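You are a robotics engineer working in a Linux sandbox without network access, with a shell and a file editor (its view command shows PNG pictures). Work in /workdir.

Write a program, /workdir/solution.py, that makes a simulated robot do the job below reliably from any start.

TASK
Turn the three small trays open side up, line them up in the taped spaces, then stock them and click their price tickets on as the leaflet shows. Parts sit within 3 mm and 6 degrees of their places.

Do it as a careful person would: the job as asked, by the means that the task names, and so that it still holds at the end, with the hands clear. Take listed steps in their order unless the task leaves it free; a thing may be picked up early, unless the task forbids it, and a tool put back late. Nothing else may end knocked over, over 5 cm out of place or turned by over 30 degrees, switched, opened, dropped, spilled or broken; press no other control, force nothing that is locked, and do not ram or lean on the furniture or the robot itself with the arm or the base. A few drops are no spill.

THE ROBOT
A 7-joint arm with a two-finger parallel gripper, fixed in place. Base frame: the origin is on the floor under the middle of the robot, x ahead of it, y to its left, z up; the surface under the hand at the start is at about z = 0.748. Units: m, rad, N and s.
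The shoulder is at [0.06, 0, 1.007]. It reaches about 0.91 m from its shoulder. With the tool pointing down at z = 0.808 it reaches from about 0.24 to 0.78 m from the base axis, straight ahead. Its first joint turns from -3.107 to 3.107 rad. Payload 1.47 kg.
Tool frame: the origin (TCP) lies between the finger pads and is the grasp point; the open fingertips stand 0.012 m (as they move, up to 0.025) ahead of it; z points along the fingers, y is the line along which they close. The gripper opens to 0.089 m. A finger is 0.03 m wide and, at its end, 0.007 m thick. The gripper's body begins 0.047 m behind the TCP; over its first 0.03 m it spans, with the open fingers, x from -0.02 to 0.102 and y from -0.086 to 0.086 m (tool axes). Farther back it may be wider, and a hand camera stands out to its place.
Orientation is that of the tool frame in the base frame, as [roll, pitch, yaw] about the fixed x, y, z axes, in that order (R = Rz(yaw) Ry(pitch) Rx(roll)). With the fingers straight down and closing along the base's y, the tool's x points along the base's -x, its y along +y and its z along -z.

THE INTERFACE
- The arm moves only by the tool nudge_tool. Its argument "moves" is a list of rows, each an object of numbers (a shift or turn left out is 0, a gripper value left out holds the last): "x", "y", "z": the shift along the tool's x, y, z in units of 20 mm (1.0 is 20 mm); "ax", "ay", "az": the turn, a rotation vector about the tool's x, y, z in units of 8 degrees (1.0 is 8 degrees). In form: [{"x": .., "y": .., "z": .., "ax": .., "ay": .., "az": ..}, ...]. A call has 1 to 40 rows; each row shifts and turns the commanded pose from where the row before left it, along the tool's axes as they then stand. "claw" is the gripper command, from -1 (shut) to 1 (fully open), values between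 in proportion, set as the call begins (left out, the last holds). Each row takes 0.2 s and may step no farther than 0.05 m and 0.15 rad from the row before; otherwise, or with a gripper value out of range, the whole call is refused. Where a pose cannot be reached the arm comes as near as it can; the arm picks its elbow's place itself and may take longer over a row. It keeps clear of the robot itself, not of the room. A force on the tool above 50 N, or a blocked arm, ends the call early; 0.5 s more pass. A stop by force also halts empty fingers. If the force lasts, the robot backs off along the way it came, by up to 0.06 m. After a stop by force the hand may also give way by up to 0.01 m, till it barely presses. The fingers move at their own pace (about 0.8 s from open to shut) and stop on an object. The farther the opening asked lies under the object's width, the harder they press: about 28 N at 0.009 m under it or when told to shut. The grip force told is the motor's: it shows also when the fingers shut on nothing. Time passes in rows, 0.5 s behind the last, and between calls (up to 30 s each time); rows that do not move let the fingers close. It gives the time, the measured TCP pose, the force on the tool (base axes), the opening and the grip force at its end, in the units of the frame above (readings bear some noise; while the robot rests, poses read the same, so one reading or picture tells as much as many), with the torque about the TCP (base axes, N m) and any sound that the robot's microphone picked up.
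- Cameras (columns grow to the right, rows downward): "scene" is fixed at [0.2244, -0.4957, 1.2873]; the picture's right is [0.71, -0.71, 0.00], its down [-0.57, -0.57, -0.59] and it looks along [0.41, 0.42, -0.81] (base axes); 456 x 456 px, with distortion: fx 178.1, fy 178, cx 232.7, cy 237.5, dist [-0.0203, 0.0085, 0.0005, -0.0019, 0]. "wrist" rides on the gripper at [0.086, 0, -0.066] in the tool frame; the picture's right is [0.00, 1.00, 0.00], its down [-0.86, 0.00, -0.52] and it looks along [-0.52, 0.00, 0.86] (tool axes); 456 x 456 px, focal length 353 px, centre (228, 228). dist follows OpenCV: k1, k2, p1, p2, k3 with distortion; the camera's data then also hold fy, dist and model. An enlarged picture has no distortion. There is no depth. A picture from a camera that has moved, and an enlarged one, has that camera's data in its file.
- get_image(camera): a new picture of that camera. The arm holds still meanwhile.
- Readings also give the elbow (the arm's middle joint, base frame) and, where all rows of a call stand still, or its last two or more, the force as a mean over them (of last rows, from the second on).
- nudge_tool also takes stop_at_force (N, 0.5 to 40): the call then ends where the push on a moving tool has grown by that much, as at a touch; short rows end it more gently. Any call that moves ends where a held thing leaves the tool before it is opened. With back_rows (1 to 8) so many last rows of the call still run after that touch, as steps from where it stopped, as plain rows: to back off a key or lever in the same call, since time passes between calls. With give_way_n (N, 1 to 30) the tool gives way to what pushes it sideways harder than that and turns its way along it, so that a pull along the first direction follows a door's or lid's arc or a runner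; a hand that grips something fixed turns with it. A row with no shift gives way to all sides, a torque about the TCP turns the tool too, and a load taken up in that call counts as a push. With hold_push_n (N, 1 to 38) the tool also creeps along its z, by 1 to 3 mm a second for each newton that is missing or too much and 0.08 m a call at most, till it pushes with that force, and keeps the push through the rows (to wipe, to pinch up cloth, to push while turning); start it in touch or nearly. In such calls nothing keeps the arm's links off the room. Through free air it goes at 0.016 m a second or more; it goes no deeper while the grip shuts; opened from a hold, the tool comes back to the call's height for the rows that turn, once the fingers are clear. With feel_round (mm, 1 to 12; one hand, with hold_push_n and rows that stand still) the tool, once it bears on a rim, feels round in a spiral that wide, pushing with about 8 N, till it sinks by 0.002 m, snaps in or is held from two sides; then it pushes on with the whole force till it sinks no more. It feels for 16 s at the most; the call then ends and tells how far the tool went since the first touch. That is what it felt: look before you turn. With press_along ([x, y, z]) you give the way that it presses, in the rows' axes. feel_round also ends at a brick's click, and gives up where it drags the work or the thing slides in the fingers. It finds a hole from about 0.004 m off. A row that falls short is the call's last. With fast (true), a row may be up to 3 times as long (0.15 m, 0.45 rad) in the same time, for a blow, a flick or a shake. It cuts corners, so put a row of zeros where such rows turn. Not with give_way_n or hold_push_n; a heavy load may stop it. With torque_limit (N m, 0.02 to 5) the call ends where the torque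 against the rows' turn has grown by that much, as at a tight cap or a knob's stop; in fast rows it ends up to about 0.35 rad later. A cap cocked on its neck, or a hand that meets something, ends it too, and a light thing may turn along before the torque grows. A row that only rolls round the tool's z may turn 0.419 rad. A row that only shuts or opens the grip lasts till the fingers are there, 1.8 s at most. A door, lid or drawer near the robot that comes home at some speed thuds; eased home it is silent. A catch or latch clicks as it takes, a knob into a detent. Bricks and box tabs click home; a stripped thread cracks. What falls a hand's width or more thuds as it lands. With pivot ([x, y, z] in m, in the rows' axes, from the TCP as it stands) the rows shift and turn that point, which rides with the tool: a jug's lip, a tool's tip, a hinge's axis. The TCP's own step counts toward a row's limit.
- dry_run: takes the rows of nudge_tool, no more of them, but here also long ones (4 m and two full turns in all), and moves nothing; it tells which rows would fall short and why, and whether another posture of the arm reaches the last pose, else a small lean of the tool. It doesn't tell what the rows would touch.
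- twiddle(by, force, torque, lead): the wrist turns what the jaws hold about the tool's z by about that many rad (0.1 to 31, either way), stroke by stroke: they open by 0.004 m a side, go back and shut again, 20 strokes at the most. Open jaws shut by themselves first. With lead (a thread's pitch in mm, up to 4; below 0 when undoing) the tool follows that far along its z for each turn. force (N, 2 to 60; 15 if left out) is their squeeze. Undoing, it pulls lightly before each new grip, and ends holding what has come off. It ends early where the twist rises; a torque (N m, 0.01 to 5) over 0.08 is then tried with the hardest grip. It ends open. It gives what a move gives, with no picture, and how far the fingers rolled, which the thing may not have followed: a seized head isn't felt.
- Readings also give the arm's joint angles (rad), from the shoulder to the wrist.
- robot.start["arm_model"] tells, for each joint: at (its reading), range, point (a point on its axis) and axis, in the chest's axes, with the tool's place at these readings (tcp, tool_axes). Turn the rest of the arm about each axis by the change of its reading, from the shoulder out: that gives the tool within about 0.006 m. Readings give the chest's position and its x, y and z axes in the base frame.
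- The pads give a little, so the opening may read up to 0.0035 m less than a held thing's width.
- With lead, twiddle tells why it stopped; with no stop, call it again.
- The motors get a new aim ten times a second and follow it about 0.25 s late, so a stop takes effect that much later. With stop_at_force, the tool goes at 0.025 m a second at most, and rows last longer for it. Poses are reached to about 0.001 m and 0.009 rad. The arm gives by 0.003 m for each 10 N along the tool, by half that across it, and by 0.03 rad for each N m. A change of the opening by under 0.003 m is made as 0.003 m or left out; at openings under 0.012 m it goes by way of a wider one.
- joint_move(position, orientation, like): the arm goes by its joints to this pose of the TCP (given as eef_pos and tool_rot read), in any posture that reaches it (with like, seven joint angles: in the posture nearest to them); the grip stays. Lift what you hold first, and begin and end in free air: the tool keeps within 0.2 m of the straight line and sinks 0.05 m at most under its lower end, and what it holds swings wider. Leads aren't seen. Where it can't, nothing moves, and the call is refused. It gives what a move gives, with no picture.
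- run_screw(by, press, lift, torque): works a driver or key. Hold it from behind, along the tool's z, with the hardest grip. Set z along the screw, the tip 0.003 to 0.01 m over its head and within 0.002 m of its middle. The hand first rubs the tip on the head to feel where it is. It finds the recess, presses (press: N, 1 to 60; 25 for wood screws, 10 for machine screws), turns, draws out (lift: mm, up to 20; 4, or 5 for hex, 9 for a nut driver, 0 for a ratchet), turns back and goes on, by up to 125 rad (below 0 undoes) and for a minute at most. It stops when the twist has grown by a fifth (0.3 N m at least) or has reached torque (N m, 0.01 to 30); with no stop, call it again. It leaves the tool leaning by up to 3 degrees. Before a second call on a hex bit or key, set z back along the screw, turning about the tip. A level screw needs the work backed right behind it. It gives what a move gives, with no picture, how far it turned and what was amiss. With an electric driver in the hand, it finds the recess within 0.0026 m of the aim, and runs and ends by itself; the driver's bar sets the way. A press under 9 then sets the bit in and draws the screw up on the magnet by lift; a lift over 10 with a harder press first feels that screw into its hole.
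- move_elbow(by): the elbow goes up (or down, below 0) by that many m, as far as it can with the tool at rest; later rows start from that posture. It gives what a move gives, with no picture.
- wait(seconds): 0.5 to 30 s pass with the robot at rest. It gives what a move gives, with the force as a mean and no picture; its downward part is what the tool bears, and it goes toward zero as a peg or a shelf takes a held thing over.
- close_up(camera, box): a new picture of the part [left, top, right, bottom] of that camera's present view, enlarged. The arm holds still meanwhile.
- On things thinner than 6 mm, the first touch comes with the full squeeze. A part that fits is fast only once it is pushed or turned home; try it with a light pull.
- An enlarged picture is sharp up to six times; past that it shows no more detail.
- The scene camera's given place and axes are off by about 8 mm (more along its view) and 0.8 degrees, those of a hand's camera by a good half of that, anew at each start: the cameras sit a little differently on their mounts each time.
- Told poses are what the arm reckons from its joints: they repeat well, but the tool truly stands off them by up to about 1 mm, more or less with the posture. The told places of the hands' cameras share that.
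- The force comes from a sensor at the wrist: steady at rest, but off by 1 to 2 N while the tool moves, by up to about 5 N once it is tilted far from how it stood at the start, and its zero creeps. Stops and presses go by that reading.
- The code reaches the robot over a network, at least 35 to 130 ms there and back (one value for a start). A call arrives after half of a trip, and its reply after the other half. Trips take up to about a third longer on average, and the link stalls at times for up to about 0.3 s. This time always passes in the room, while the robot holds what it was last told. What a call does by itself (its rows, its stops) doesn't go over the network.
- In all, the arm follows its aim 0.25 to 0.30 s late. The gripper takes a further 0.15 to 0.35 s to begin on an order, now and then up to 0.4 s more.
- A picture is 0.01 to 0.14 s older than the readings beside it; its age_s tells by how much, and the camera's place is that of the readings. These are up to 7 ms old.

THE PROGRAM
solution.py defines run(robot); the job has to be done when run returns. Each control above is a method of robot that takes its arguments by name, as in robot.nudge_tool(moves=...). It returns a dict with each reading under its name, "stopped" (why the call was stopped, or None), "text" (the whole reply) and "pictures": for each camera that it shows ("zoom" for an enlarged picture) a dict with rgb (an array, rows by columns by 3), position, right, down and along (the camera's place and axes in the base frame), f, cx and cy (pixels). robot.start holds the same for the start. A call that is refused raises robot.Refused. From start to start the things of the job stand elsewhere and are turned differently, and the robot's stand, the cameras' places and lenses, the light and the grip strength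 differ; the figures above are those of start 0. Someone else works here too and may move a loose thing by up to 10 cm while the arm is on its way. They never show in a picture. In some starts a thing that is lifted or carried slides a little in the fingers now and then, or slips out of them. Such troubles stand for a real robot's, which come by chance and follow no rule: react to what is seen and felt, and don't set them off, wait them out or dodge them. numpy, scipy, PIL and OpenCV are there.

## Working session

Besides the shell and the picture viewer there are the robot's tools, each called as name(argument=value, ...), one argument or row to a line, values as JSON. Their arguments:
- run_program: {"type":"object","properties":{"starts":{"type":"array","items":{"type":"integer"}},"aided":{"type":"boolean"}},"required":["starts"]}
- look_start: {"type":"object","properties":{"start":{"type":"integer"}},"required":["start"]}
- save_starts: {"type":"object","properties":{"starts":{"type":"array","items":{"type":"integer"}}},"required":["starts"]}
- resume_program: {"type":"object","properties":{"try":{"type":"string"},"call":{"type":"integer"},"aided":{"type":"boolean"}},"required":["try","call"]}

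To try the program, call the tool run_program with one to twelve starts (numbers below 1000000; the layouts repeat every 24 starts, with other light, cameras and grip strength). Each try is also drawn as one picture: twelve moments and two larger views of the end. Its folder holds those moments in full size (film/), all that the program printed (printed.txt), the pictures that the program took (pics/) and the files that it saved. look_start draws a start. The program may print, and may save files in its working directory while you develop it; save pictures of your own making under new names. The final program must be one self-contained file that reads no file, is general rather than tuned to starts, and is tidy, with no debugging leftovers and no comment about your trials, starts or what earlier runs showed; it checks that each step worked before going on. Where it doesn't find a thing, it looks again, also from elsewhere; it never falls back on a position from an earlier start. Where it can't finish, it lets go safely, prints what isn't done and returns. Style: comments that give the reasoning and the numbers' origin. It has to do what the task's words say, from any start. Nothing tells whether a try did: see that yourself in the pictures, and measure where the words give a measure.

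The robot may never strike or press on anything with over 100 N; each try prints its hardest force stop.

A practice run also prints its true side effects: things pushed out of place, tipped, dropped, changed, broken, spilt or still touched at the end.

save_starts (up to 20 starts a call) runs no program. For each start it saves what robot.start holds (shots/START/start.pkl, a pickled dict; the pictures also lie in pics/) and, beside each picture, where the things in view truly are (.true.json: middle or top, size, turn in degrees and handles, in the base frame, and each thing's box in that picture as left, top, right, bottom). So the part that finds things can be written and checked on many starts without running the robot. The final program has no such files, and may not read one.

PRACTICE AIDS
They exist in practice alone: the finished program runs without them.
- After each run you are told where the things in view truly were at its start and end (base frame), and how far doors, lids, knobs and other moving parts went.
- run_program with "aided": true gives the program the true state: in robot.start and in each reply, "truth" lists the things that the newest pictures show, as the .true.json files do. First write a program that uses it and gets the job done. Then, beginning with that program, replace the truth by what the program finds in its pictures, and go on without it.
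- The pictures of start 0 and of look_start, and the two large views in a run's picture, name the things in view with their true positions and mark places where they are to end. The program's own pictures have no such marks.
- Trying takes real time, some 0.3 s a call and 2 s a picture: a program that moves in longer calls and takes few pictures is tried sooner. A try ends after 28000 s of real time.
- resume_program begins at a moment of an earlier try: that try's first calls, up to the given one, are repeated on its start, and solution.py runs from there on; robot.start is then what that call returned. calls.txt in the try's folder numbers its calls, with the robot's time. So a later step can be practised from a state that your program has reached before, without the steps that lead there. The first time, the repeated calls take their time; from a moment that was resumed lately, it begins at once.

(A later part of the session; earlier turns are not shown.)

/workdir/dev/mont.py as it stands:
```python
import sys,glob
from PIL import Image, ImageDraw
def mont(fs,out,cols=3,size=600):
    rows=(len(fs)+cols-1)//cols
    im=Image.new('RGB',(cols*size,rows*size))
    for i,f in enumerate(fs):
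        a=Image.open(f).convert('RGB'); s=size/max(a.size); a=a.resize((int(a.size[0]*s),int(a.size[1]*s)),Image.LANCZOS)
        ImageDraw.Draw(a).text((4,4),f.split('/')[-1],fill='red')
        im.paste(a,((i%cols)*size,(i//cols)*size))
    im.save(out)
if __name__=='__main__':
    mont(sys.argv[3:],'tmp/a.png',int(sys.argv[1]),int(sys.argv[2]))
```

```bash
cd /workdir; sed -n 436,447p runs/057_start40/log.txt | cut -c1-200; sed -n 464,482p runs/057_start40/log.txt | cut -c1-200; grep "^173[3-9] \|^175[6-9] " runs/057_start40/trace.txt | cut -c1-200; ls runs/057_start40/s17[3-5]* runs/057_start40/s1645*; python dev/mont.py 1 1500 runs/057_start40/s1731_exam.jpg runs/057_start40/s1753_exam.jpg runs/057_start40/s1645_exam.jpg
```

```text
[1614 t2463 cpu154] press [ 0.4 -0.3  0.5] [-3.1 -1.4 10.4] None
[1615 t2464 cpu154] press [ 0.4 -0.3  0.5] [-2.  -2.9 12.5] None
[1616 t2465 cpu154] press [ 0.6 -0.3  0.2] [-3.6 -4.5 18.3] None
[1617 t2466 cpu154] press [ 0.6 -0.3  0.2] [-4.3 -3.2 20.1] None
[1618 t2467 cpu154] SOUND ['snap']
[1618 t2467 cpu154] press [ 0.2 -0.8 -0.5] [-6.1 -4.  24.4] snap
[1620 t2469 cpu154] pull [ 0.2 -0.8 -0.5] [-0.1  0.   0. ] [ 1.7  1.4 -5.1] None
[1621 t2470 cpu154] put tool [274.9 193.8 790. ] err [-0.1  0.   0. ] F [-0.2 -0.3 -0.1] gap 4.0
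[1637 t2491 cpu155] examine yellow ticket [0.83, 0.49, 0.36] [-125.6   -1.2    0. ]
[1645 t2504 cpu160] tumbled [('t', 0.74), ('t', 0.74), ('t', 0.73), ('t', 0.73), ('t', 0.73)] [0.83, 0.84, 0.83, 0.83, 0.84]
[1645 t2504 cpu160] examined yellow ticket askew 0.84 [-126.4    0.1    4. ] z [0.1 0.  1. ] x [ 1.   0.  -0.1]
[1645 t2504 cpu165] MOVE ticket yellow askew -> up cost 1.14 grip 0.0 tilt 20.68 20.0 open 28.0 28.0 rooms 0.11 0.1 from [-126.4    0.1    4. ] to [170.  -0. -16.]
[1710 t2612 cpu172] STEP click the yellow ticket on
[1721 t2626 cpu173] REFUSED [-0.  -0.5  0.8  2.4  0.1  1.1  1.3] [-0.1 -0.8  1.2  2.5 -0.1  1.1  2.4]
[1723 t2629 cpu173] examine yellow None [] [ 0.  0. 40.]
[1731 t2640 cpu177] tumbled [('t', 0.67), ('t', 0.66), ('t', 0.66), ('t', 0.66), ('t', 0.65)] [0.78, 0.73, 0.76, 0.76, 0.71]
[1731 t2640 cpu177] examined yellow ticket askew 0.78 [-58.8   1.1   0.8] z [ 0. -0.  1.] x [ 1.  0. -0.]
[1731 t2640 cpu178] MOVE carton yellow up -> up cost 3.58 grip 0.08 tilt 0.0 0.0 open 43.6 64.0 rooms 2.84 0.07 from [-1.7 55.3  3. ] to [170.  -0. -16.]
[1736 t2653 cpu178] hover 1.0 1.0 0.89 [1.7 1.8] 0.2
[1738 t2658 cpu178] PRINT Trying to click the yellow ticket on: the fingers met something at the yellow carton.
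[1740 t2662 cpu178] STEP click the yellow ticket on
[1749 t2674 cpu178] REFUSED [-0.1 -0.4  0.7  2.1  0.4  1.2  0.4] [-0.2 -0.7  1.1  2.2  0.4  1.2  1.3]
[1751 t2676 cpu178] REFUSED [ 0.  -0.5  1.   2.3  0.1  1.1  1.5] [-0.4 -1.   1.5  2.4  0.3  1.1  2.2]
[1753 t2679 cpu178] examine yellow carton [0.92] [-1.7 55.3  3. ]
[1753 t2679 cpu178] barcode yellow [ 0.  -0.3 -2.5]
[1753 t2679 cpu178] examined yellow carton up 0.92 [-1.4 55.9  3. ] z [0. 0. 1.] x [ 1. -0.  0.]
[1753 t2679 cpu179] MOVE carton yellow up -> up cost 3.4 grip 0.24 tilt 0.0 0.0 open 43.6 64.0 rooms 2.49 0.07 from [-1.4 55.9  3. ] to [170.  -0. -16.]
[1757 t2686 cpu179] hover 1.0 1.0 0.89 [1.1 0.2] 0.07
[1759 t2692 cpu180] PRINT Trying to click the yellow ticket on: the fingers met something at the yellow carton.
[1761 t2696 cpu180] STEP click the yellow ticket on
[1772 t2710 cpu180] examine yellow carton [0.97] [-1.4 55.9  3. ]
1733 t2649.4 joint [387.9 162.9 885.6] F[-0.8 -0.3 -0.2] gap 88.4 0.1 q[ 0.2 -0.1  0.1  2.4  0.3  1.1 -0.4] 0 
1734 t2651.4 joint [397.8 249.9 903. ] F[-0.7 -0.4  0.3] gap 88.4 0.1 q[ 0.5 -0.1  0.1  2.3  0.   0.9  0.6] 0 
1735 t2652.9 nudge [397.9 249.5 902.7] F[-0.7 -0.6  0. ] gap 43.6 0.0 q[ 0.5 -0.1  0.1  2.3  0.   0.9  0.6] 1 
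1737 t2654.1 nudge [398.1 249.7 885.3] F[-0.6 -0.5  0. ] gap 43.6 0.0 q[ 0.5 -0.1  0.1  2.3  0.   0.8  0.6] 1 
1738 t2657.9 nudge [398.  249.9 830. ] F[-0.7 -0.5  1. ] gap 43.6 0.2 q[ 0.5  0.1  0.1  2.4 -0.   0.7  0.6] 17 stopped in row 16: the force on the tool changed by as much 
1739 t2659.0 wait [398.  250.  830.1] F[-0.7 -0.5  0.8] gap 43.6 0.1 q[ 0.5  0.1  0.1  2.4 -0.   0.7  0.6] 0 
1756 t2686.3 nudge [398.6 250.5 902.2] F[-0.6 -0.5 -0.1] gap 43.6 0.0 q[ 0.4 -0.1  0.2  2.3  0.   0.9  0.6] 1 
1758 t2687.5 nudge [398.  250.3 885.2] F[-0.8 -0.4 -0.3] gap 43.6 0.1 q[ 0.4 -0.1  0.2  2.4  0.   0.8  0.6] 1 
1759 t2691.5 nudge [398.4 250.6 829.8] F[-1.3 -0.5  1.5] gap 43.6 0.2 q[ 0.4  0.1  0.2  2.4 -0.   0.7  0.7] 17 stopped in row 16: the force on the tool changed by as much 
runs/057_start40/s1645_exam.jpg
runs/057_start40/s1731_exam.jpg
runs/057_start40/s1736_hover.jpg
runs/057_start40/s1753_exam.jpg
runs/057_start40/s1757_hover.jpg
```

View /workdir/tmp/a.png

```text
read_image /workdir/tmp/a.png failed: ret.returncode=1, ret.stderr=b'convert: the picture is 1500x4500 pixels; each side may be at most 4096\n'
```

```bash
cd /workdir && wc -l src/*.py && cat src/i_mishaps.py
```

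```text
   265 src/a_head.py
   639 src/b_vision.py
   179 src/c_arm.py
   458 src/d_scene.py
   250 src/e_plan.py
   256 src/f_trays.py
   100 src/g_cartons.py
   180 src/h_tickets.py
   163 src/i_mishaps.py
    43 src/z_run.py
  2533 total


# ------------------------------------------- things that are out of reach, in the way or askew

def any_grips(thing):
    """Grips from all sides, for a thing that lies anyhow."""
    if thing.kind == "carton":
        return [grip for quarters in range(4)
                for grip in carton_grips(thing, range(-90, 91, 15), (0, 0.03, -0.03), quarters)]
    grips = [replace(grip, tool=spun(Z * half) @ grip.tool)
             for grip in lying_grips() for half in (0, np.pi)]
    for angle, depth in product(np.arange(0, 360, 20) * DEG, (0.010, 0.003)):
        cost, across, along = 200 * (0.010 - depth), turn(Y * angle) @ Z, turn(X * angle) @ Z
        for height in (0.005, 0.025, 0.042):
            grips += pinch(cost, TICKET_LENGTH, Z * height + depth * across, Y, across)
        for y in (0, 0.025, -0.025):
            for width, height in ((CARD, 0.038), (FOOT_WIDTH, FOOT_HEIGHT / 2)):
                grips += pinch(cost, width, np.array([0, y, height]) + depth * along, X, along)
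    return grips


def set_aside(scene, thing, wanted=lambda goal: True):
    """A move that takes a thing to a free spot as it is, or None. One that is askew is let go
    just over the bench, and falls as it will."""
    if thing.state != "askew":
        grips = (carton_grips(thing) if thing.kind == "carton"
                 else standing_grips() if thing.state == "up" else lying_grips())
        move = plan_move(scene, thing, grips, free_goals(scene, thing, thing.state), wanted)
        if move:
            return move
    under, goals = np.r_[thing.centre[:2], np.vstack(thing.parts())[:, 2].min()], []
    for fall in (0.001, 0.008, 0.016):
        lie = shifted(thing.body, fall * Z - under)
        goals += [replace(goal, cost=goal.cost + 200 * fall)
                  for goal in free_goals(scene, thing, "askew", lie)]
    return plan_move(scene, thing, any_grips(thing), goals, wanted)


def make_room(scene, solid, gap, *but):
    """Sets the nearest loose thing that is within `gap` of a solid down on a free spot. One that is
    wedged in is slid out, or else the next thing, up to a carton's pitch farther, has to go."""
    def distance(thing):
        return thing.solid.spacing(solid, 1)

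    for thing in sorted(scene.loose(*but), key=distance):
        if distance(thing) < gap + CARTON_PITCH:
            move = set_aside(scene, thing, lambda goal: distance(goal.thing) > gap + CARTON_PITCH)
            if move:
                carry(scene, move)
            if move or distance(thing) < gap and drag(scene, thing):
                return
    raise Trouble("there is no room for the hand")


def press_and_slide(arm, start, end, force):
    """Presses the fingertips on what is at `start`, and takes it along by their friction."""
    arm.slide(shifted(start, 0.015 * Z))
    if arm.slide(shifted(start, 0.003 * Z), step=0.003, stop_at_force=5):
        raise Trouble("the fingers met something too early")
    depth, free = 0.0, arm.force[2]
    for _ in range(4):      # the arm gives by 0.3 mm for each newton
        depth += min(0.003, 0.0003 * (1.6 * force - arm.force[2] + free))
        arm.slide(shifted(start, -depth * Z), step=0.003)
        LOG('pressed', depth * 1e3, (arm.tool - start)[:3, 3] * 1e3, arm.force)
        if arm.force[2] - free > force:
            break
    else:
        raise Trouble("the fingers found nothing to press on")
    arm.slide(shifted(end, -depth * Z), step=0.012)
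    LOG('dragged', (arm.tool - end)[:3, 3] * 1e3, arm.force)
    arm.slide(shifted(end, 0.07 * Z))


def slides(scene, thing):
    """Ways to slide a thing to where it is nearer or has more room, best first: where the fingers
    press, the way it goes, and how far the hand leans."""
    raised = scene.obstacles(thing).above(thing.place[2] + 0.002)

    def awkward(solid):
        radius = np.linalg.norm((solid.frames[0, :3, 3] - scene.arm.model.shoulder)[:2])
        return 30 * max(0, abs(radius - 0.5) - 0.2) + 60 * (0.025 - solid.spacing(raised, 0.025))

    # The fingers press on a carton's top or on a lying ticket's card.
    if thing.kind == "carton":
        spots = lattice((0, 0.03, -0.03), (0, 0.010, -0.010), CARTON[thing.colour][2])
    else:
        spots = lattice(-CARD / 2, (0, 0.02, -0.02), (0.028, 0.040))
    trials = []
    for azimuth, length in product(np.arange(0, 360, 30) * DEG, (0.03, 0.05, 0.08)):
        way = length * heading(yaw_of(thing.frame) + azimuth)
        swept = thing.solid.moved([pose(part * way) for part in (0.25, 0.5, 0.75, 1)])
        gain = awkward(thing.solid) - awkward(thing.solid.moved(pose(way))) - 5 * length
        level = all(scene.floor(corner + way) == scene.floor(thing.place)
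                    for corner in np.vstack(thing.parts()))
        if gain > 0.2 and level and swept.spacing(raised) > min(0.004, thing.solid.spacing(raised)):
            for spot, lean in product(spots.reshape(-1, 3), (0, 15, 30, 40, 50)):
                # A carton that is pulled across tips, unless the fingers press on its rear side.
                across = np.sin(azimuth) * (thing.kind == "carton")
                cost = (lean / 60 + 15 * np.hypot(*spot[:2]) + abs(across) + 60 * across * spot[1]
                        - gain + scene.whim())
                trials.append((cost, apply(thing.body, spot), way, lean * DEG))
    return [trial[1:] for trial in sorted(trials, key=lambda trial: trial[0])]


def drag(scene, thing):
    """Slides a standing carton or a lying ticket under the fingertips, if there is a way."""
    if (thing.kind, thing.state) not in (("carton", "up"), ("ticket", "lying")):
        return False
    arm, gap, outward = scene.arm, 0.014, scene.outward(thing.place)
    sideways = heading(outward + np.pi / 2)
    for spot, way, lean in slides(scene, thing):
        z = leaned(-Z, outward, -lean)
        lower_edge = np.cross(sideways, z) * FINGER_HALF * (lean > 0)
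        start = tool_pose(spot - lower_edge - z * fingertip(gap), -sideways, z)
        path = [shifted(start, by) for by in (0.07 * Z, 0 * Z, way / 2, way, way + 0.07 * Z)]
        postures = scene.posture_for(path, hand(gap), scene.obstacles(thing), 0.002)
        if postures is not None and hand(gap).moved(start).spacing(thing.solid) > -0.002:
            LOG('DRAG', str(thing), 'way', way * 1e3, 'lean', lean / DEG, 'spot', apply(inverse(thing.body), spot) * 1e3)
            scene.travel(path[0], postures[0])
            arm.grip(gap)
            scene.renew(thing, replace(thing, frame=shifted(thing.frame, way), new=True))
            press_and_slide(arm, start, shifted(start, way), 3)
            scene.look(thing.place + way, 0.35)
            return True
    return False


def advance(scene, thing, move):
    """Makes the move. If none was found, the thing is slid out, or else a neighbour set aside."""
    if move:
        carry(scene, move)
    elif not drag(scene, thing):
        make_room(scene, thing.solid, 0.04, thing)


def right_up(scene, thing):
    """Stands a thing that is askew on a free spot. If the hand can't turn it so far, a ticket is
    laid down, and a carton stood on its end, from where it can be taken by any two sides."""
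    grips = any_grips(thing)
    move = plan_move(scene, thing, grips, free_goals(scene, thing, "up"))
    if not move and thing.kind == "ticket":
        move = plan_move(scene, thing, grips, free_goals(scene, thing, "lying"))
    elif not move:
        middle = Z * CARTON[thing.colour][0] / 2
        ends = [pose(middle, turn(Y * side * np.pi / 2)) @ pose(-thing.middle) for side in (1, -1)]
        goals = [goal for lie in ends for goal in free_goals(scene, thing, "askew", lie)]
        can_lay = can_take(scene, carton_grips(thing, (-45, 45), (0.03, -0.03)), thing)
        move = plan_move(scene, thing, grips, goals, can_lay)
    advance(scene, thing, move or set_aside(scene, thing))


def clear_up(scene):
    """Finds what has slipped, and rights all that lies askew, from the top down."""
    lost, scene.taken = scene.taken, None
    if lost:
        scene.search(lost.colour, lambda: lost.kind not in scene.missing(lost.colour))
    for _ in range(6):
        scene.make_sure([thing for thing in scene.loose() if thing.new])
        askew = [thing for thing in scene.loose() if thing.state == "askew"]
        if not askew:
            return
        right_up(scene, max(askew, key=lambda thing: thing.centre[2]))
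    raise Trouble("something stays askew")
```

```bash
cd /workdir && cat src/z_run.py && cat src/a_head.py
```

```text
# ------------------------------------------------------------------------------------- the job

TRIES = 10


def steps(scene):
    """The job's steps in their order: what each is to do, and the function that does it. The outer
    trays make room first, and the middle one is turned first."""
    listed = [("find the plate", scene.get_bearings), ("look over the bench", scene.survey)]
    for words, step, colours in (
            ("slide the tray for the {} cartons up to the studs", stage_tray,
             ("green", "blue", "yellow")),
            ("turn the tray for the {} cartons", turn_tray, ("yellow", "green", "blue")),
            ("line up the tray for the {} cartons", line_up_tray, SPACES),
            ("stock the {} cartons", stock_tray, SPACES),
            ("click the {} ticket on", fit_ticket, SPACES),
            ("check the {} cartons and their tray", partial(stock_tray, allowed=0.0022), SPACES)):
        listed += [(words.format(colour), partial(step, scene, colour)) for colour in colours]
    return listed


def attempt(scene, words, step):
    """Gives whether the step got done. A picture with too little in it may make a fit raise an
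    error; that is met like any other trouble, by backing off and looking again."""
    for _ in range(TRIES):
        try:
            LOG('STEP', words)
            step()
            scene.failures = 0
            return True
        except (Trouble, ValueError, IndexError, cv2.error) as trouble:
            print(f"Trying to {words}: {trouble}.")
            scene.failures += 1
            scene.back_off()
    return False


def run(robot):
    scene = Scene(Arm(robot))
    left = steps(scene)
    while left and attempt(scene, *left[0]):
        left.pop(0)
    print("Not done: " + "; ".join(words for words, _ in left) + "." if left else "All done.")
"""Sets up the tray display: turns three trays over into their taped spaces, stocks them with
cartons and clicks the price tickets on.

Every step looks with the hand camera, acts, and looks again; it is repeated until the picture
shows it done. Units are m, rad and N, in the robot's base frame unless a comment says otherwise.
"""
from contextlib import suppress
from dataclasses import dataclass, replace
from functools import cached_property, lru_cache, partial
from itertools import product

import cv2
import numpy as np
from scipy.ndimage import gaussian_filter, gaussian_filter1d
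from scipy.optimize import least_squares
from scipy.spatial.transform import Rotation

DEG = np.pi / 180
X, Y, Z = np.eye(3)

# The plate. Sizes were measured with the hand camera, the places of the parts on the leaflet's
# "from above" panel. The plate's frame lies on its top, in the middle of the middle space, with x
# away from the shopper (the robot) and y to the left.
PLATE_TOP = 0.756                   # first guess only: the height is measured with the tape
PLATE_THICK = 0.016
PLATE_HALF = (0.130, 0.440)
PLATE_MIDDLE = -0.014
TAPE_HALF = (0.086, 0.114)          # to the middle of the 5 mm tape
SPACE_PITCH = 0.238
STUD_X = -0.125
STUD_HEIGHT = 0.008
BENCH_X, BENCH_Y = (-0.190, 0.50), 0.600            # its left end stands against a wall
SPACES = {"green": 1, "yellow": 0, "blue": -1}      # from left to right, as on the leaflet
CARTON_PITCH = 0.058
NUMBER = {"carton": 3, "ticket": 1}                 # of each colour

# The parts and the leaflet, measured with the hand camera.
CARTON = {"green": (0.090, 0.042, 0.040), "yellow": (0.095, 0.040, 0.055),
          "blue": (0.100, 0.040, 0.046)}
TRAY_RIM = (0.0821, 0.1124, 0.0378)                 # half width, half length, corner radius
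TRAY_BASE = (0.0717, 0.1014, 0.0275)
TRAY_FILLET, TRAY_LEAN = 0.0117, 14 * DEG           # at the foot of its walls; of its walls
TRAY_HEIGHT = 0.0603                # over the handles, on which a tray stands when upside down
HANDLE = 0.014                      # they rise so far above the rim
TRAY_FLOOR = 0.003
TICKET_LENGTH, TICKET_HEIGHT, CARD = 0.070, 0.049, 0.004
FOOT_WIDTH, FOOT_HEIGHT = 0.020, 0.009
# A lying ticket rests on the edge of its foot and the top of its card.
LYING = np.arctan2((FOOT_WIDTH - CARD) / 2, TICKET_HEIGHT - FOOT_HEIGHT)
LEAFLET_HALF, LEAFLET_LENGTH, LEAFLET_LEAN = 0.210, 0.300, 28 * DEG

# The hand camera in the tool frame, and how far it looks back from the tool's z.
CAMERA = np.array([0.086, 0.0, -0.066])
CAMERA_TILT = np.arctan2(0.517, 0.856)
OPEN = 0.0887


class Trouble(Exception):
    """A step didn't go as planned. Whoever catches this backs off, looks again and retries."""


# ---------------------------------------------------------------------------------- geometry

def turn(vector):
    return cv2.Rodrigues(np.asarray(vector, float))[0]


def pose(place=(0, 0, 0), axes=None):
    """A frame as a 4 x 4 matrix."""
    T = np.eye(4)
    T[:3, 3] = place
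    if axes is not None:
        T[:3, :3] = axes
    return T


def flat(x, y, z, yaw=0.0):
    return pose((x, y, z), turn(Z * yaw))


def spun(vector):
    return pose(axes=turn(vector))


def tool_pose(place, y, z):
    return pose(place, np.column_stack([np.cross(y, z), y, z]))


def shifted(T, by):
    return pose(by) @ T


def about(point, vector):
    """A turn about a point."""
    return pose(point) @ spun(vector) @ pose(-point)


def inverse(T):
    return pose(-T[:3, 3] @ T[:3, :3], T[:3, :3].T)


def apply(T, points):
    return np.asarray(points) @ T[:3, :3].T + T[:3, 3]


def yaw_of(T):
    return np.arctan2(T[1, 0], T[0, 0])


def heading(yaw):
    return np.array([np.cos(yaw), np.sin(yaw), 0.0])


def wrap(angle, period=2 * np.pi):
    return (angle + period / 2) % period - period / 2


def twist(A, B):
    """The turn from A to B as a rotation vector in A's axes."""
    return Rotation.from_matrix(A[:3, :3].T @ B[:3, :3]).as_rotvec()


def apart(A, B):
    return np.linalg.norm(A[:3, 3] - B[:3, 3])


def between(A, B, count):
    """So many evenly spaced poses from A to B, both included."""
    way, spin = (B - A)[:3, 3], twist(A, B)
    return np.array([pose(A[:3, 3] + part * way, A[:3, :3] @ turn(part * spin))
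                     for part in np.linspace(0, 1, count)])


def off_by(frame, goal):
    """The level distance and the angle between two frames; a half turn makes no difference."""
    return np.linalg.norm((frame - goal)[:2, 3]), abs(wrap(yaw_of(frame) - yaw_of(goal), np.pi))


def near(frame, goal, distance, degrees):
    away, angle = off_by(frame, goal)
    return away < distance and angle < degrees * DEG


def same_way(frame, goal):
    return frame[:3, 0] @ goal[:3, 0] > 0


def facing(frame, goal):
    """The frame, half turned if that brings it nearer to the goal."""
    return frame if same_way(frame, goal) else frame @ spun(Z * np.pi)


def unit(v):
    return v / (np.linalg.norm(v, axis=-1, keepdims=True) + 1e-12)


def lattice(x, y, z):
    """Points at all combinations of the coordinates, with one array axis for each that varies."""
    return np.stack(np.meshgrid(x, y, z, indexing="ij"), -1).squeeze()


class Solid:
    """A set of boxes: their frames and half sizes."""
    SIGNS = np.array(list(product((-1, 1), repeat=3)))

    def __init__(self, frames=(), halves=()):
        self.frames, self.halves = np.reshape(frames, (-1, 4, 4)), np.reshape(halves, (-1, 3))

    @staticmethod
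    def of(*spans):
        """From pairs of opposite corners."""
        low, high = np.array(spans, float).transpose(1, 0, 2)
        return Solid([pose(middle) for middle in (low + high) / 2], np.abs(high - low) / 2)

    def __add__(self, other):
        return Solid(np.vstack([self.frames, other.frames]), np.vstack([self.halves, other.halves]))

    def moved(self, poses):
        """A copy at a pose, or one at each of several."""
        poses = np.reshape(poses, (-1, 1, 4, 4))
        return Solid(poses @ self.frames, np.tile(self.halves, (len(poses), 1)))

    def above(self, height):
        """Those of the boxes that rise above a height."""
        keep = self.frames[:, 2, 3] + (np.abs(self.frames[:, 2, :3]) * self.halves).sum(1) > height
        return Solid(self.frames[keep], self.halves[keep])

    def corners(self):
        return [apply(T, self.SIGNS * half) for T, half in zip(self.frames, self.halves)]

    def local(self, points):
        """The points in each box's frame."""
        return (points - self.frames[:, None, :3, 3]) @ self.frames[:, :3, :3]

    def encloses(self, points, depth):
        """Which of the points lie so deep in one of the boxes."""
        return (np.abs(self.local(points)) < self.halves[:, None] - depth).all(2).any(0)

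    def entry(self, eye, points):
        """For each box and point: after what part of the way from the eye to the point that line
        enters the box. It is infinite where the line misses."""
        start = self.local(eye[None])
        way = (self.local(points) - start + 1e-12).transpose(2, 0, 1).copy()
        middle, half = -start.transpose(2, 0, 1) / way, np.abs(self.halves.T[..., None] / way)
        enter, leave = (middle - half).max(0), (middle + half).min(0)
        return np.where((enter < leave) & (leave > 0), enter, np.inf)

    def hides(self, eye, points):
        return (self.entry(eye, points) < 1).any(0)

    def spacing(self, other, limit=0.03):
        """The least gap between the two (below zero where they overlap), up to `limit`. For each
        pair of boxes it is the widest gap along any of their 15 separating axes."""
        outside = np.abs(other.local(self.frames[:, :3, 3])) - other.halves[:, None]
        near = np.linalg.norm(np.maximum(outside, 0), axis=2) - np.linalg.norm(self.halves, axis=1)
        j, i = np.nonzero(near < limit)
        if not len(i):
            return limit
        back = self.frames[i, :3, :3].transpose(0, 2, 1)
        R, t = back @ other.frames[j, :3, :3], back @ (other.frames[j] - self.frames[i])[:, :3, 3:]
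        a, b, size = self.halves[i][:, :, None], other.halves[j][:, None], np.abs(R)
        u, v = [1, 2, 0], [2, 0, 1]
        edges = (np.abs(t[:, v] * R[:, u] - t[:, u] * R[:, v]) - a[:, u] * size[:, v]
                 - a[:, v] * size[:, u] - b[..., u] * size[..., v] - b[..., v] * size[..., u])
        edges = np.where(size < 0.999, edges / np.sqrt(np.maximum(1 - R ** 2, 1e-3)), -1)
        mine = np.abs(t) - a - (size * b).sum(2, keepdims=True)
        theirs = np.abs((t * R).sum(1)) - b[:, 0] - (size * a).sum(1)
        gaps = np.max([edges.max((1, 2)), mine.max((1, 2)), theirs.max(1)], axis=0)
        return min(limit, gaps.min())


def fingertip(gap):
    """How far the fingertips stand ahead of the TCP: they swing on links of 55 mm."""
    return np.sqrt(0.055 ** 2 - (gap / 2 - 0.0089) ** 2) - 0.030


@lru_cache(maxsize=None)
def fingers(gap):
    """Both fingers in the tool frame: pad, the rib on its back (felt out on an edge), link and
    knuckle."""
    y, z = gap / 2, fingertip(gap)
    knuckle = 0.057 + 0.33 * gap
    parts = [(0.015, y, y + 0.007, z, z - 0.036), (0.007, y, y + 0.0145, z - 0.008, z - 0.040),
             (0.011, y + 0.004, y + 0.022, z - 0.039, z - 0.048),
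             (0.015, y + 0.004, y + 0.034, z - 0.048, z - 0.062),
             (0.015, 0.020, knuckle, z - 0.062, -0.095)]
    return Solid.of(*[((-x, side * y0, z0), (x, side * y1, z1))
                      for side in (-1, 1) for x, y0, y1, z0, z1 in parts])


# The gripper's nose and body, the plug on its back, the camera and its stalk.
PALM = Solid.of(((-0.020, -0.035, -0.047), (0.020, 0.035, -0.077)),
                ((-0.038, -0.052, -0.077), (0.038, 0.052, -0.150)),
                ((-0.043, -0.043, -0.150), (0.043, 0.043, -0.270)),
                ((-0.062, -0.022, -0.080), (-0.038, 0.022, -0.135)),
                ((0.070, -0.016, -0.054), (0.104, 0.016, -0.070)),
                ((0.070, -0.016, -0.070), (0.114, 0.016, -0.098)),
                ((0.038, -0.008, -0.080), (0.090, 0.008, -0.140)))


@lru_cache(maxsize=None)
def hand(gap):
    return fingers(gap) + PALM
```

```bash
cd /workdir && cat src/d_scene.py
```

```text
# --------------------------------------------------------------------------------- the scene

def viewpoint(target, toward, distance, side):
    """The tool's pose with the camera at `distance` from the target, in the direction `toward`,
    and standing out from the hand toward `side`."""
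    up = unit(side - toward * (side @ toward))
    z = np.sin(CAMERA_TILT) * up - np.cos(CAMERA_TILT) * toward
    T = tool_pose(target + distance * toward, np.cross(up, toward), z)
    return T @ pose(-CAMERA)


def leaned(direction, azimuth, angle):
    return turn(np.cross(Z, heading(azimuth)) * angle) @ direction


def over(point, frame, middle, half):
    """Whether a point is over a rectangle that has its middle on the frame's x axis."""
    return (np.abs(apply(inverse(frame), point)[:2] - (middle, 0)) < half).all()


# The usual ways to rest, each with the turn about the frame's z that tells it from the others.
RESTS = {"carton": [("up", 0)], "ticket": [("up", 0), ("lying", 0), ("lying", np.pi)]}


class Scene:
    """What is known of the bench, and how the hand gets about over it and looks at it."""

    def __init__(self, arm):
        self.arm, self.things = arm, []
        self.gain, self.mount = np.ones(3), np.zeros(6)
        self.plate = self.leaflet = None
        self.clicked = set()        # the colours of the tickets that have held against a pull
        self.surveyed = False       # things that turn up after that may have fallen anyhow
        self.taken = None           # what has been picked up and not put down
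        self.strays = []            # the colours and places that the last picture left unexplained
        self.failures, self.rng = 0, np.random.default_rng(0)
        # Until the plate is found, the hand keeps over everything that may stand on the bench.
        self.ground = Solid.of(((0.2, -1, 0), (1.2, 1, PLATE_TOP + 0.08)))
        self.walls = Solid.of(((0.66, -1, 0), (1.2, 1, PLATE_TOP + 0.27)))
        shoulder = arm.model.shoulder
        self.column = Solid.of((shoulder - (0.07, 0.07, 0.4), shoulder + 0.07))

    # What stands where

    def solids(self, *but):
        return sum((thing.solid for thing in self.things if thing not in but), Solid())

    def obstacles(self, *but):
        return self.ground + self.walls + self.column + self.solids(*but)

    def stock(self):
        """The room that the trays' cartons take up, or will."""
        (a, b, _), solid = TRAY_RIM, Solid()
        for tray in self.all("tray"):
            top = TRAY_FLOOR + CARTON[tray.colour][2]
            solid += Solid.of(((-a, -b, 0), (a, b, top))).moved(tray.frame)
        return solid

    def all(self, kind, colour=None):
        return [thing for thing in self.things
                if thing.kind == kind and colour in (None, thing.colour)]

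    def loose(self, *but):
        return [thing for thing in self.things if thing.kind != "tray" and thing not in but]

    def missing(self, colour):
        """The kinds of which not all of that colour are known."""
        return [kind for kind in NUMBER if len(self.all(kind, colour)) < NUMBER[kind]]

    def renew(self, old, new):
        self.things = [thing for thing in self.things + [new] if thing not in (old, None)]
        return new

    def space(self, colour):
        return self.plate @ pose(Y * SPACES[colour] * SPACE_PITCH)

    def outward(self, point):
        """The azimuth of a point as seen from the shoulder."""
        x, y, _ = point - self.arm.model.shoulder
        return np.arctan2(y, x)

    def tray_at(self, point):
        return next((tray for tray in self.all("tray")
                     if over(point, tray.frame, 0, TRAY_RIM[:2])), None)

    def inside(self, tray):
        return [thing for thing in self.loose() if tray and self.tray_at(thing.place) is tray]

    def floor(self, point):
        """The height of what a thing at this point rests on; None where nothing can rest."""
        if self.tray_at(point) and self.tray_at(point).state == "up":
            return self.plate[2, 3] + TRAY_FLOOR
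        if over(point, self.plate, PLATE_MIDDLE, PLATE_HALF):
            return self.plate[2, 3]
        if self.leaflet is not None and over(point, self.leaflet, 0.2, (0.195, LEAFLET_HALF)):
            return None
        on_bench = over(point, self.plate, np.mean(BENCH_X), (np.ptp(BENCH_X) / 2, BENCH_Y))
        return self.plate[2, 3] - PLATE_THICK if on_bench else None

    # Getting about

    def whim(self):
        """Added to the costs of choices, so that what has just failed is tried in another way."""
        return 0.5 * self.failures * self.rng.random()

    def clearance(self, postures, body, obstacles):
        """The least gap to the obstacles that the arm, with `body` in its tool frame, leaves."""
        model = self.arm.model
        return min(body.moved(model.forward(postures)[0]).spacing(obstacles),
                   model.links(postures).spacing(self.ground + self.walls + self.solids()))

    def routes(self, start, goal, body, *but, straight=False):
        """Clear ways from one posture to another, each a list of postures with the joints moving
        evenly in between. The `straight` ways keep the TCP over the line between the ends, and so
        over the bench. Where the direct way isn't clear, the arm is first drawn in and up, and at
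        last also swung away from the wall."""
        model, obstacles = self.arm.model, self.obstacles(*but)
        margin = min(0.012, self.clearance([start, goal], body, obstacles) - 0.001)

        def clear(stops):
            legs = (np.linspace(a, b, 3 + int(np.abs(b - a).max() / 0.04))
                    for a, b in zip([start] + stops, stops))
            return all(self.clearance(leg, body, obstacles) > margin for leg in legs)

        def drawn_in(q, part, swing):
            return q + part * np.array([-swing * q[0], -0.55 - q[1], -q[2], 1.9 - q[3], 0, 0, 0])

        for rise in (0, 0.03, 0.07, 0.12) if straight else ():
            even = np.linspace(start, goal, 3 + int(np.abs(goal - start).max() / 0.35))
            poses = model.forward(even)[0]
            poses[:, :3, 3] = np.linspace(poses[0, :3, 3], poses[-1, :3, 3], len(even)) + rise * Z
            postures, arrived = model.solve(poses[1:-1], even[1:-1])
            if arrived.all() and all(map(model.in_reach, poses[1:-1])) and clear([*postures, goal]):
                yield [*postures, goal]
        detours = sorted(product((0, 0.12, 0.3, 0.6, 1), repeat=2), key=sum)
        for swing, parts in product((0, 0.7), detours):
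            stops = [drawn_in(q, part, swing) for q, part in zip((start, goal), parts) if part]
            if clear([*stops, goal]):
                yield [*stops, goal]

    def travel(self, T, posture, load=None):
        """Takes the tool, and a load in its frame, to a pose. No joint turns by more than 1.2 rad
        in one call, so that the robot has no reason to choose another way than the checked one.
        A load goes straight, and in steps of 60 mm, which are slow: should it slip, it isn't flung
        off the bench."""
        arm = self.arm
        body = hand(max(arm.opening, round(arm.gap, 3))) + (load or Solid())
        stops = next(self.routes(arm.posture, posture, body, straight=bool(load)), None)
        if stops is None:
            raise Trouble("no clear way there")
        postures = []
        for a, b in zip([arm.posture] + stops, stops):
            length = apart(*arm.model.forward([a, b])[0]) if load else 0
            count = 1 + int(max(np.abs(b - a).max() / 1.2, length / 0.06))
            postures += list(np.linspace(a, b, count + 1)[1:])
        for stop, q in zip([*arm.model.forward(postures)[0][:-1], T], postures):
            arm.swing(stop, q)

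    def postures_along(self, path, near=None):
        """Postures along a path of tool poses; None if the arm can't follow it. They are sought
        from either end: close to the robot, the path's end may need the elbow swung aside."""
        model, obstacles = self.arm.model, self.ground + self.walls + self.solids()
        for way in (1, -1):
            for start in model.postures(path[::way][0], self.arm.posture if near is None else near):
                postures = model.follow(start, path[::way])
                if postures is not None and model.links(postures).spacing(obstacles) > 0.005:
                    return postures[::way]
        return None

    def posture_for(self, path, body, obstacles, margin):
        """The same, if `body` (in the tool frame) also keeps a margin to the obstacles."""
        if all(map(self.arm.model.in_reach, path)) and body.moved(path).spacing(obstacles) > margin:
            return self.postures_along(path)
        return None

    def back_off(self):
        """After trouble: sets down what the hand may hold, opens a little, and rises."""
        arm = self.arm
        for _ in range(3):
            try:
                arm.call(arm.robot.wait, seconds=0.5)
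                if arm.holding:
                    height = arm.aim[2, 3] - PLATE_TOP + PLATE_THICK
                    low, bench = (shifted(arm.aim, -Z * max(0, height - left)) for left in (0.2, 0))
                    arm.slide(low, pressing=True)
                    arm.slide(bench, step=0.003, stop_at_force=4, pressing=True)
                    arm.grip(min(OPEN, arm.gap + 0.008))
                back = arm.aim @ pose(-0.02 * Z)
                arm.slide(back, shifted(back @ pose(-0.02 * Z), 0.06 * Z), step=0.01, pressing=True)
                return
            except Trouble as trouble:
                if arm.short and not arm.holding:       # it is as high as it reaches
                    return
                print(f"While backing off: {trouble}.")

    # Looking

    def snap(self):
        """A picture from where the hand is."""
        screen = fingers(round(self.arm.gap, 3)).moved(self.arm.tool)
        return View(self.arm.picture(), screen, self.gain, self.mount)

    def go_look(self, target, distance, toward=Z, side=None):
        """Takes the camera to see the target from a direction, or as nearly so as the arm can.
        The sides lie 10 degrees off the plate's edges: pixel rows along an edge make it step.
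        With the elbow bent by over 2.55 rad the hand would come too near the arm itself."""
        arm, outward = self.arm, self.outward(target)
        sides = np.radians(range(10, 360, 40)) if side is None else side + np.radians([0, 20, -20])
        present, trials = yaw_of(arm.tool), []
        for lean, azimuth, farther in product(range(-40, 41, 10), sides, (0, 0.06)):
            cost = (abs(lean) / 10 + farther * 20 + 0.15 * abs(wrap(azimuth - present))
                    + 0.3 * abs(wrap(azimuth - (outward if side is None else side))) + self.whim())
            trials.append((cost, lean * DEG, distance + farther, heading(azimuth)))
        trials.sort(key=lambda trial: trial[0])
        obstacles = self.obstacles()
        for steeper, (_, lean, *rest) in product((0, 1, 10), trials):
            T = viewpoint(target, leaned(unit(toward + steeper * Z), outward, lean), *rest)
            postures = self.posture_for([T], hand(OPEN), obstacles, 0.02)
            if (postures is not None and postures[0, 3] < 2.55
                    and any(self.routes(arm.posture, postures[0], hand(OPEN)))):
                arm.grip(OPEN)
                return self.travel(T, postures[0])
        raise Trouble("no place to look from")

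    def view(self, target, distance, toward=Z):
        self.go_look(target, distance, toward)
        return self.snap()

    def look(self, target, distance, toward=Z):
        self.notice(self.view(target, distance, toward))

    def in_plain_sight(self, point, view):
        """What stands in a tray shows well only from above that tray."""
        tray = self.tray_at(point)
        return not tray or np.linalg.norm((view.eye - tray.place)[:2]) < 0.08

    def notice(self, view):
        """Brings the cartons and tickets up to date with a picture. Those that it shows well are
        fitted anew. One that no longer fits is kept only if its colour is still there and nothing
        explains that better: a lamp's sheen can hide half of a carton."""
        doubtful = []
        for thing in self.loose():
            others = self.obstacles(thing)
            if self.in_plain_sight(thing.place, view) and cover(thing, view, others)[0] > 0.75:
                fit = refine(thing, [view], others, reaches=(0.004, 0.0015, 0.001))
                coloured = cover(fit, view, others)[1]
                sure = fit.quality > 0.85 and coloured > 0.3
                self.renew(thing, oriented(fit, [view]) if sure else None)
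                if not sure and coloured > (0.3 if fit.quality > 0.6 else 0.7):
                    doubtful.append(fit if fit.quality > 0.6 else replace(thing, quality=0.6))
        self.strays = []
        for colour in SPACES:
            self.discover(view, colour)
        for thing in doubtful:
            rivals = [other for other in self.loose()
                      if other.colour == thing.colour and other.solid.spacing(thing.solid) < -0.003]
            if all(other.quality < thing.quality for other in rivals):
                self.things = [other for other in self.things if other not in rivals] + [thing]

    def discover(self, view, colour):
        """Adds the things behind the patches of a colour that no known thing explains."""
        pixel = view.pixel(view.on_level(view.centre, PLATE_TOP))
        unknown = np.ones(view.clear.shape, np.uint8)
        for thing in self.all("carton", colour) + self.all("ticket", colour):
            if cover(thing, view, Solid())[1] > 0.3:
                unknown &= 1 - view.draw(thing.parts())
        for _ in range(10):
            # Opening by 12 mm drops the tape, and the fringes left round known things.
            evidence = view.patches[colour] * unknown
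            left = np.uint8(evidence * view.clear > 0.5)
            left = cv2.morphologyEx(left, cv2.MORPH_OPEN, disc(0.006 / pixel))
            count, labels, stats, middles = cv2.connectedComponentsWithStats(left)
            i = 1 + stats[1:, 4].argmax() if count > 1 else 0
            if not i or stats[i, 4] * pixel ** 2 < 0.0009:      # a tray's sticker is 6 cm2
                return
            patch, others = np.uint8(labels == i), self.solids()
            middle = view.on_level(middles[i], PLATE_TOP + 0.02)
            level = self.floor(middle)
            if level is not None and self.in_plain_sight(middle, view):
                place = view.on_level(middles[i], level + 0.02) - 0.02 * Z
                reach = max(0.025, stats[i, 2:4].max() * pixel / 2 - 0.02)
                evidence *= cv2.dilate(patch, disc(0.020 / pixel))
                thing = identify(colour, place, reach, view, evidence, others)
                if thing and explains(thing, patch, view, others):
                    self.things.append(replace(oriented(thing, [view]), new=self.surveyed))
                    patch = view.draw(thing.parts())
                else:
                    self.strays.append((colour, middle))
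            unknown &= 1 - patch

    def examine(self, colour, place, guess=None, reach=0.028):
        """Looks at a place from above and from the sides, and makes out the thing of that colour
        within `reach` and how it lies. It is first taken to be the `guess`, resting as usual."""
        def from_sides(*degrees):
            return [self.view(place, 0.28, leaned(Z, yaw + side * DEG, 28 * DEG))
                    for side in degrees]

        yaw = yaw_of(guess.frame if guess else self.plate)
        views = [self.view(place, 0.28), *from_sides(0, 180)]
        others, fits = self.obstacles(guess), []
        if guess and guess.state != "askew":
            fits = [refine(replace(guess, state=state, frame=guess.frame @ spun(Z * half)),
                           views, others) for state, half in RESTS[guess.kind]]
        elif guess:
            fits = [refine(guess, views, others, level=False)]
        best = max(fits, key=lambda fit: fit.quality, default=None)
        LOG('examine', colour, guess and guess.kind, [round(f.quality, 2) for f in fits], apply(inverse(self.plate), place) * 1e3)
        if not best or best.quality < 0.85:
            views += from_sides(90, -90)
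            self.renew(guess, None)
            fits = [refine(fit, views, others, level=fit.state != "askew") for fit in fits]
            fits += self.tumbled(colour, place, reach, views)
            # A free pose fits anything a little better than a resting one does.
            best = max(fits, key=lambda fit: fit.quality - 0.1 * (fit.state == "askew"),
                       default=None)
        self.renew(guess, None)
        KEEP(self, views, colour, place, guess)
        if not best or best.quality < 0.6:
            return None
        if best.kind == "carton":
            if best.state == "askew":       # its ends tell which side is its top
                views += [self.view(best.centre, 0.28, unit(Z + 0.6 * end * best.body[:3, 0]))
                          for end in (1, -1)]
            quarters = quarter_turns(best, views, others)
            if quarters:
                rolled = best.body @ about(best.middle, X * quarters * np.pi / 2)
                best = replace(best, state="askew", frame=rolled)
                best = refine(best, views, others, level=False)
        best = oriented(self.at_rest(best, views, others), views)
        LOG('examined', str(best), best.state, best.quality, apply(inverse(self.plate), best.place) * 1e3, 'z', best.body[:3, 2], 'x', best.body[:3, 0])
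        SHOW(self, views, [best], 'exam')
        return self.renew(None, replace(best, new=False))

    def make_sure(self, things):
        """Examines those that one picture from above doesn't settle."""
        for thing in things:
            if thing.new or thing.quality < 0.8:
                self.examine(thing.colour, thing.place, thing)

    def tumbled(self, colour, place, reach, views):
        """Fits, in any pose, of the things of that colour that aren't known to be elsewhere."""
        known = sum((thing.solid for thing in self.loose() if thing.colour == colour), Solid())
        others, found = self.obstacles(), []
        middle = thickest(views, place, reach, colour, known, others)
        lines = [fan(view, middle, colour, known, others) for view in views]
        for kind in self.missing(colour) or NUMBER:
            thing = Thing(kind, colour, "askew", pose(middle), among=known)
            found += tumble(thing, lines, others, self.rng)[:5]
        enough = max(0.4, max(score for score, _ in found) - 0.1)
        fits = [refine(thing, views, others, level=False)
                for score, thing in found if score > enough]
        LOG('tumbled', [(t.kind[0], round(float(s), 2)) for s, t in found], [round(f.quality, 2) for f in fits])
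        return [fit for fit in fits if fit.solid.spacing(others) > -0.008]

    def at_rest(self, thing, views, others):
        """A thing that was fitted as askew, in its usual state if it is in one."""
        for state, half in RESTS[thing.kind] if thing.state == "askew" else ():
            frame = thing.body @ spun(Z * half) @ inverse(LAID if state == "lying" else np.eye(4))
            (x, y, z), level = frame[:3, 3], self.floor(frame[:3, 3])
            if frame[2, 2] > np.cos(10 * DEG) and level is not None and abs(z - level) < 0.006:
                resting = replace(thing, state=state, frame=flat(x, y, level, yaw_of(frame)))
                fit = refine(resting, views, others)
                if fit.quality > thing.quality - 0.12:
                    return fit
        return thing

    def survey(self):
        """Looks over the strip behind the plate from end to end, and beside the plate's ends."""
        start = np.sign(apply(inverse(self.plate), self.arm.tool[:3, 3])[1]) or 1
        for y in start * np.linspace(0.5, -0.5, 6):
            self.look(apply(self.plate, (0.20 - 0.06 * (abs(y) > 0.4), y, 0)), 0.42)
        self.surveyed = True

    def search(self, colour, found):
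        """Looks over the whole bench, beginning near the hand, till a thing of that colour is
        `found`; the second time at a slant, which moves a lamp's sheen. On cartons of its own
        colour a thing doesn't show from above, so their tray is examined from the sides."""
        start = self.arm.tool[:3, 3]
        places = apply(self.plate, lattice((0, 0.19, 0.36), np.arange(-2, 3) * SPACE_PITCH, 0))
        places = sorted(places.reshape(-1, 3), key=lambda at: np.linalg.norm((at - start)[:2]))
        tried = []
        for toward, place in product((Z, leaned(Z, 1.0, -10 * DEG)), places):
            if found():
                break
            self.look(place, 0.42, toward)
            stock = set(self.inside(self.tray_at(place))) & set(self.all("carton", colour))
            if stock and not found():
                self.examine(colour, place + 0.04 * Z, reach=0.13)
            for stray in [stray for shade, stray in self.strays if shade == colour]:
                if not found() and all(np.linalg.norm(stray - other) > 0.02 for other in tried):
                    tried.append(stray)
                    self.examine(colour, stray)
        return found()

    def get_bearings(self):
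        """Finds the plate, the camera's mount, the leaflet and the trays."""
        arm, shots = self.arm, []

        def shoot(target, distance, side, lean=0):
            self.go_look(target, distance, leaned(Z, side * DEG, lean * DEG), side * DEG)
            shots.append((arm.picture(), arm.tool))

        def views():
            return [View(picture, fingers(OPEN).moved(tool), self.gain, self.mount)
                    for picture, tool in shots]

        for x in (0.53, 0.42, 0.60):
            for y, side in ((0.25, 12), (0, -8), (-0.25, -12)):
                shoot(np.array([x, y, PLATE_TOP]), 0.53, side)
            self.gain = white_balance([picture for picture, _ in shots])
            score, plate = find_plate(views())
            if score > 0.6:     # a plate scores 0.9 to 1.4
                break
        else:
            raise Trouble("the plate isn't to be seen")
        overviews = len(shots)
        self.furnish(plate)
        self.walls += Solid.of(((-0.2, -0.6, 0), (0.3, 0.6, 0.08)),
                               ((0.24, -0.6, 0), (0.5, 0.6, 0.27))).moved(plate)
        # Views with the camera on all sides of the hand tell its mount from the plate's place.
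        for distance in (0.30, 0.36):
            for y, side, lean in ((-0.119, -110, -10), (-0.119, -20, 31), (0, 35, 10),
                                  (0.119, 20, 31), (0.119, 110, -10)):
                shoot(apply(plate, (0.02, y, 0)), distance, side, lean)
            self.plate, self.mount, miss = calibrate(views(), plate, shots[0][1])
            if miss < 0.4:      # a good fit misses by 0.2 px
                break
        else:
            raise Trouble("the tape can't be made out")
        for x in (0.26, 0.34):
            for y in (0.2, -0.2):
                shoot(apply(self.plate, (x, y, 0)), 0.42, 8, -8)
            self.leaflet = find_leaflet(views(), self.plate)
            if self.leaflet is not None:
                break
        self.furnish(self.plate)
        for colour in SPACES:
            middle = self.space(colour)[:3, 3]
            near = sorted(views()[:overviews], key=lambda view: np.linalg.norm(view.eye - middle))
            tray = find_tray(near[:2], middle, 0.1)
            self.things.append(replace(tray or Thing("tray", colour, "down", self.space(colour)),
                                       colour=colour))

    def furnish(self, plate):
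        """Sets up the fixed obstacles: bench, plate and studs; wall and leaflet."""
        (a, b), low = PLATE_HALF, -PLATE_THICK
        spans = [((BENCH_X[0], -1, low - 0.1), (1, 1, low)),
                 ((PLATE_MIDDLE - a, -b, low), (PLATE_MIDDLE + a, b, 0))]
        spans += [((STUD_X - 0.003, k * SPACE_PITCH + y - 0.003, 0),
                   (STUD_X + 0.003, k * SPACE_PITCH + y + 0.003, STUD_HEIGHT))
                  for k in SPACES.values() for y in (-0.025, 0.025)]
        self.ground = Solid.of(*spans).moved(plate)
        self.walls = Solid.of(((-0.4, BENCH_Y, low), (1, 1, 1))).moved(plate)
        if self.leaflet is not None:    # all that lies behind its face, with 3 mm to spare
            half = LEAFLET_HALF + 0.003
            sheet = Solid.of(((-0.003, -half, 0), (0.2, half, LEAFLET_LENGTH)))
            self.walls += sheet.moved(self.leaflet @ spun(Y * LEAFLET_LEAN))
```

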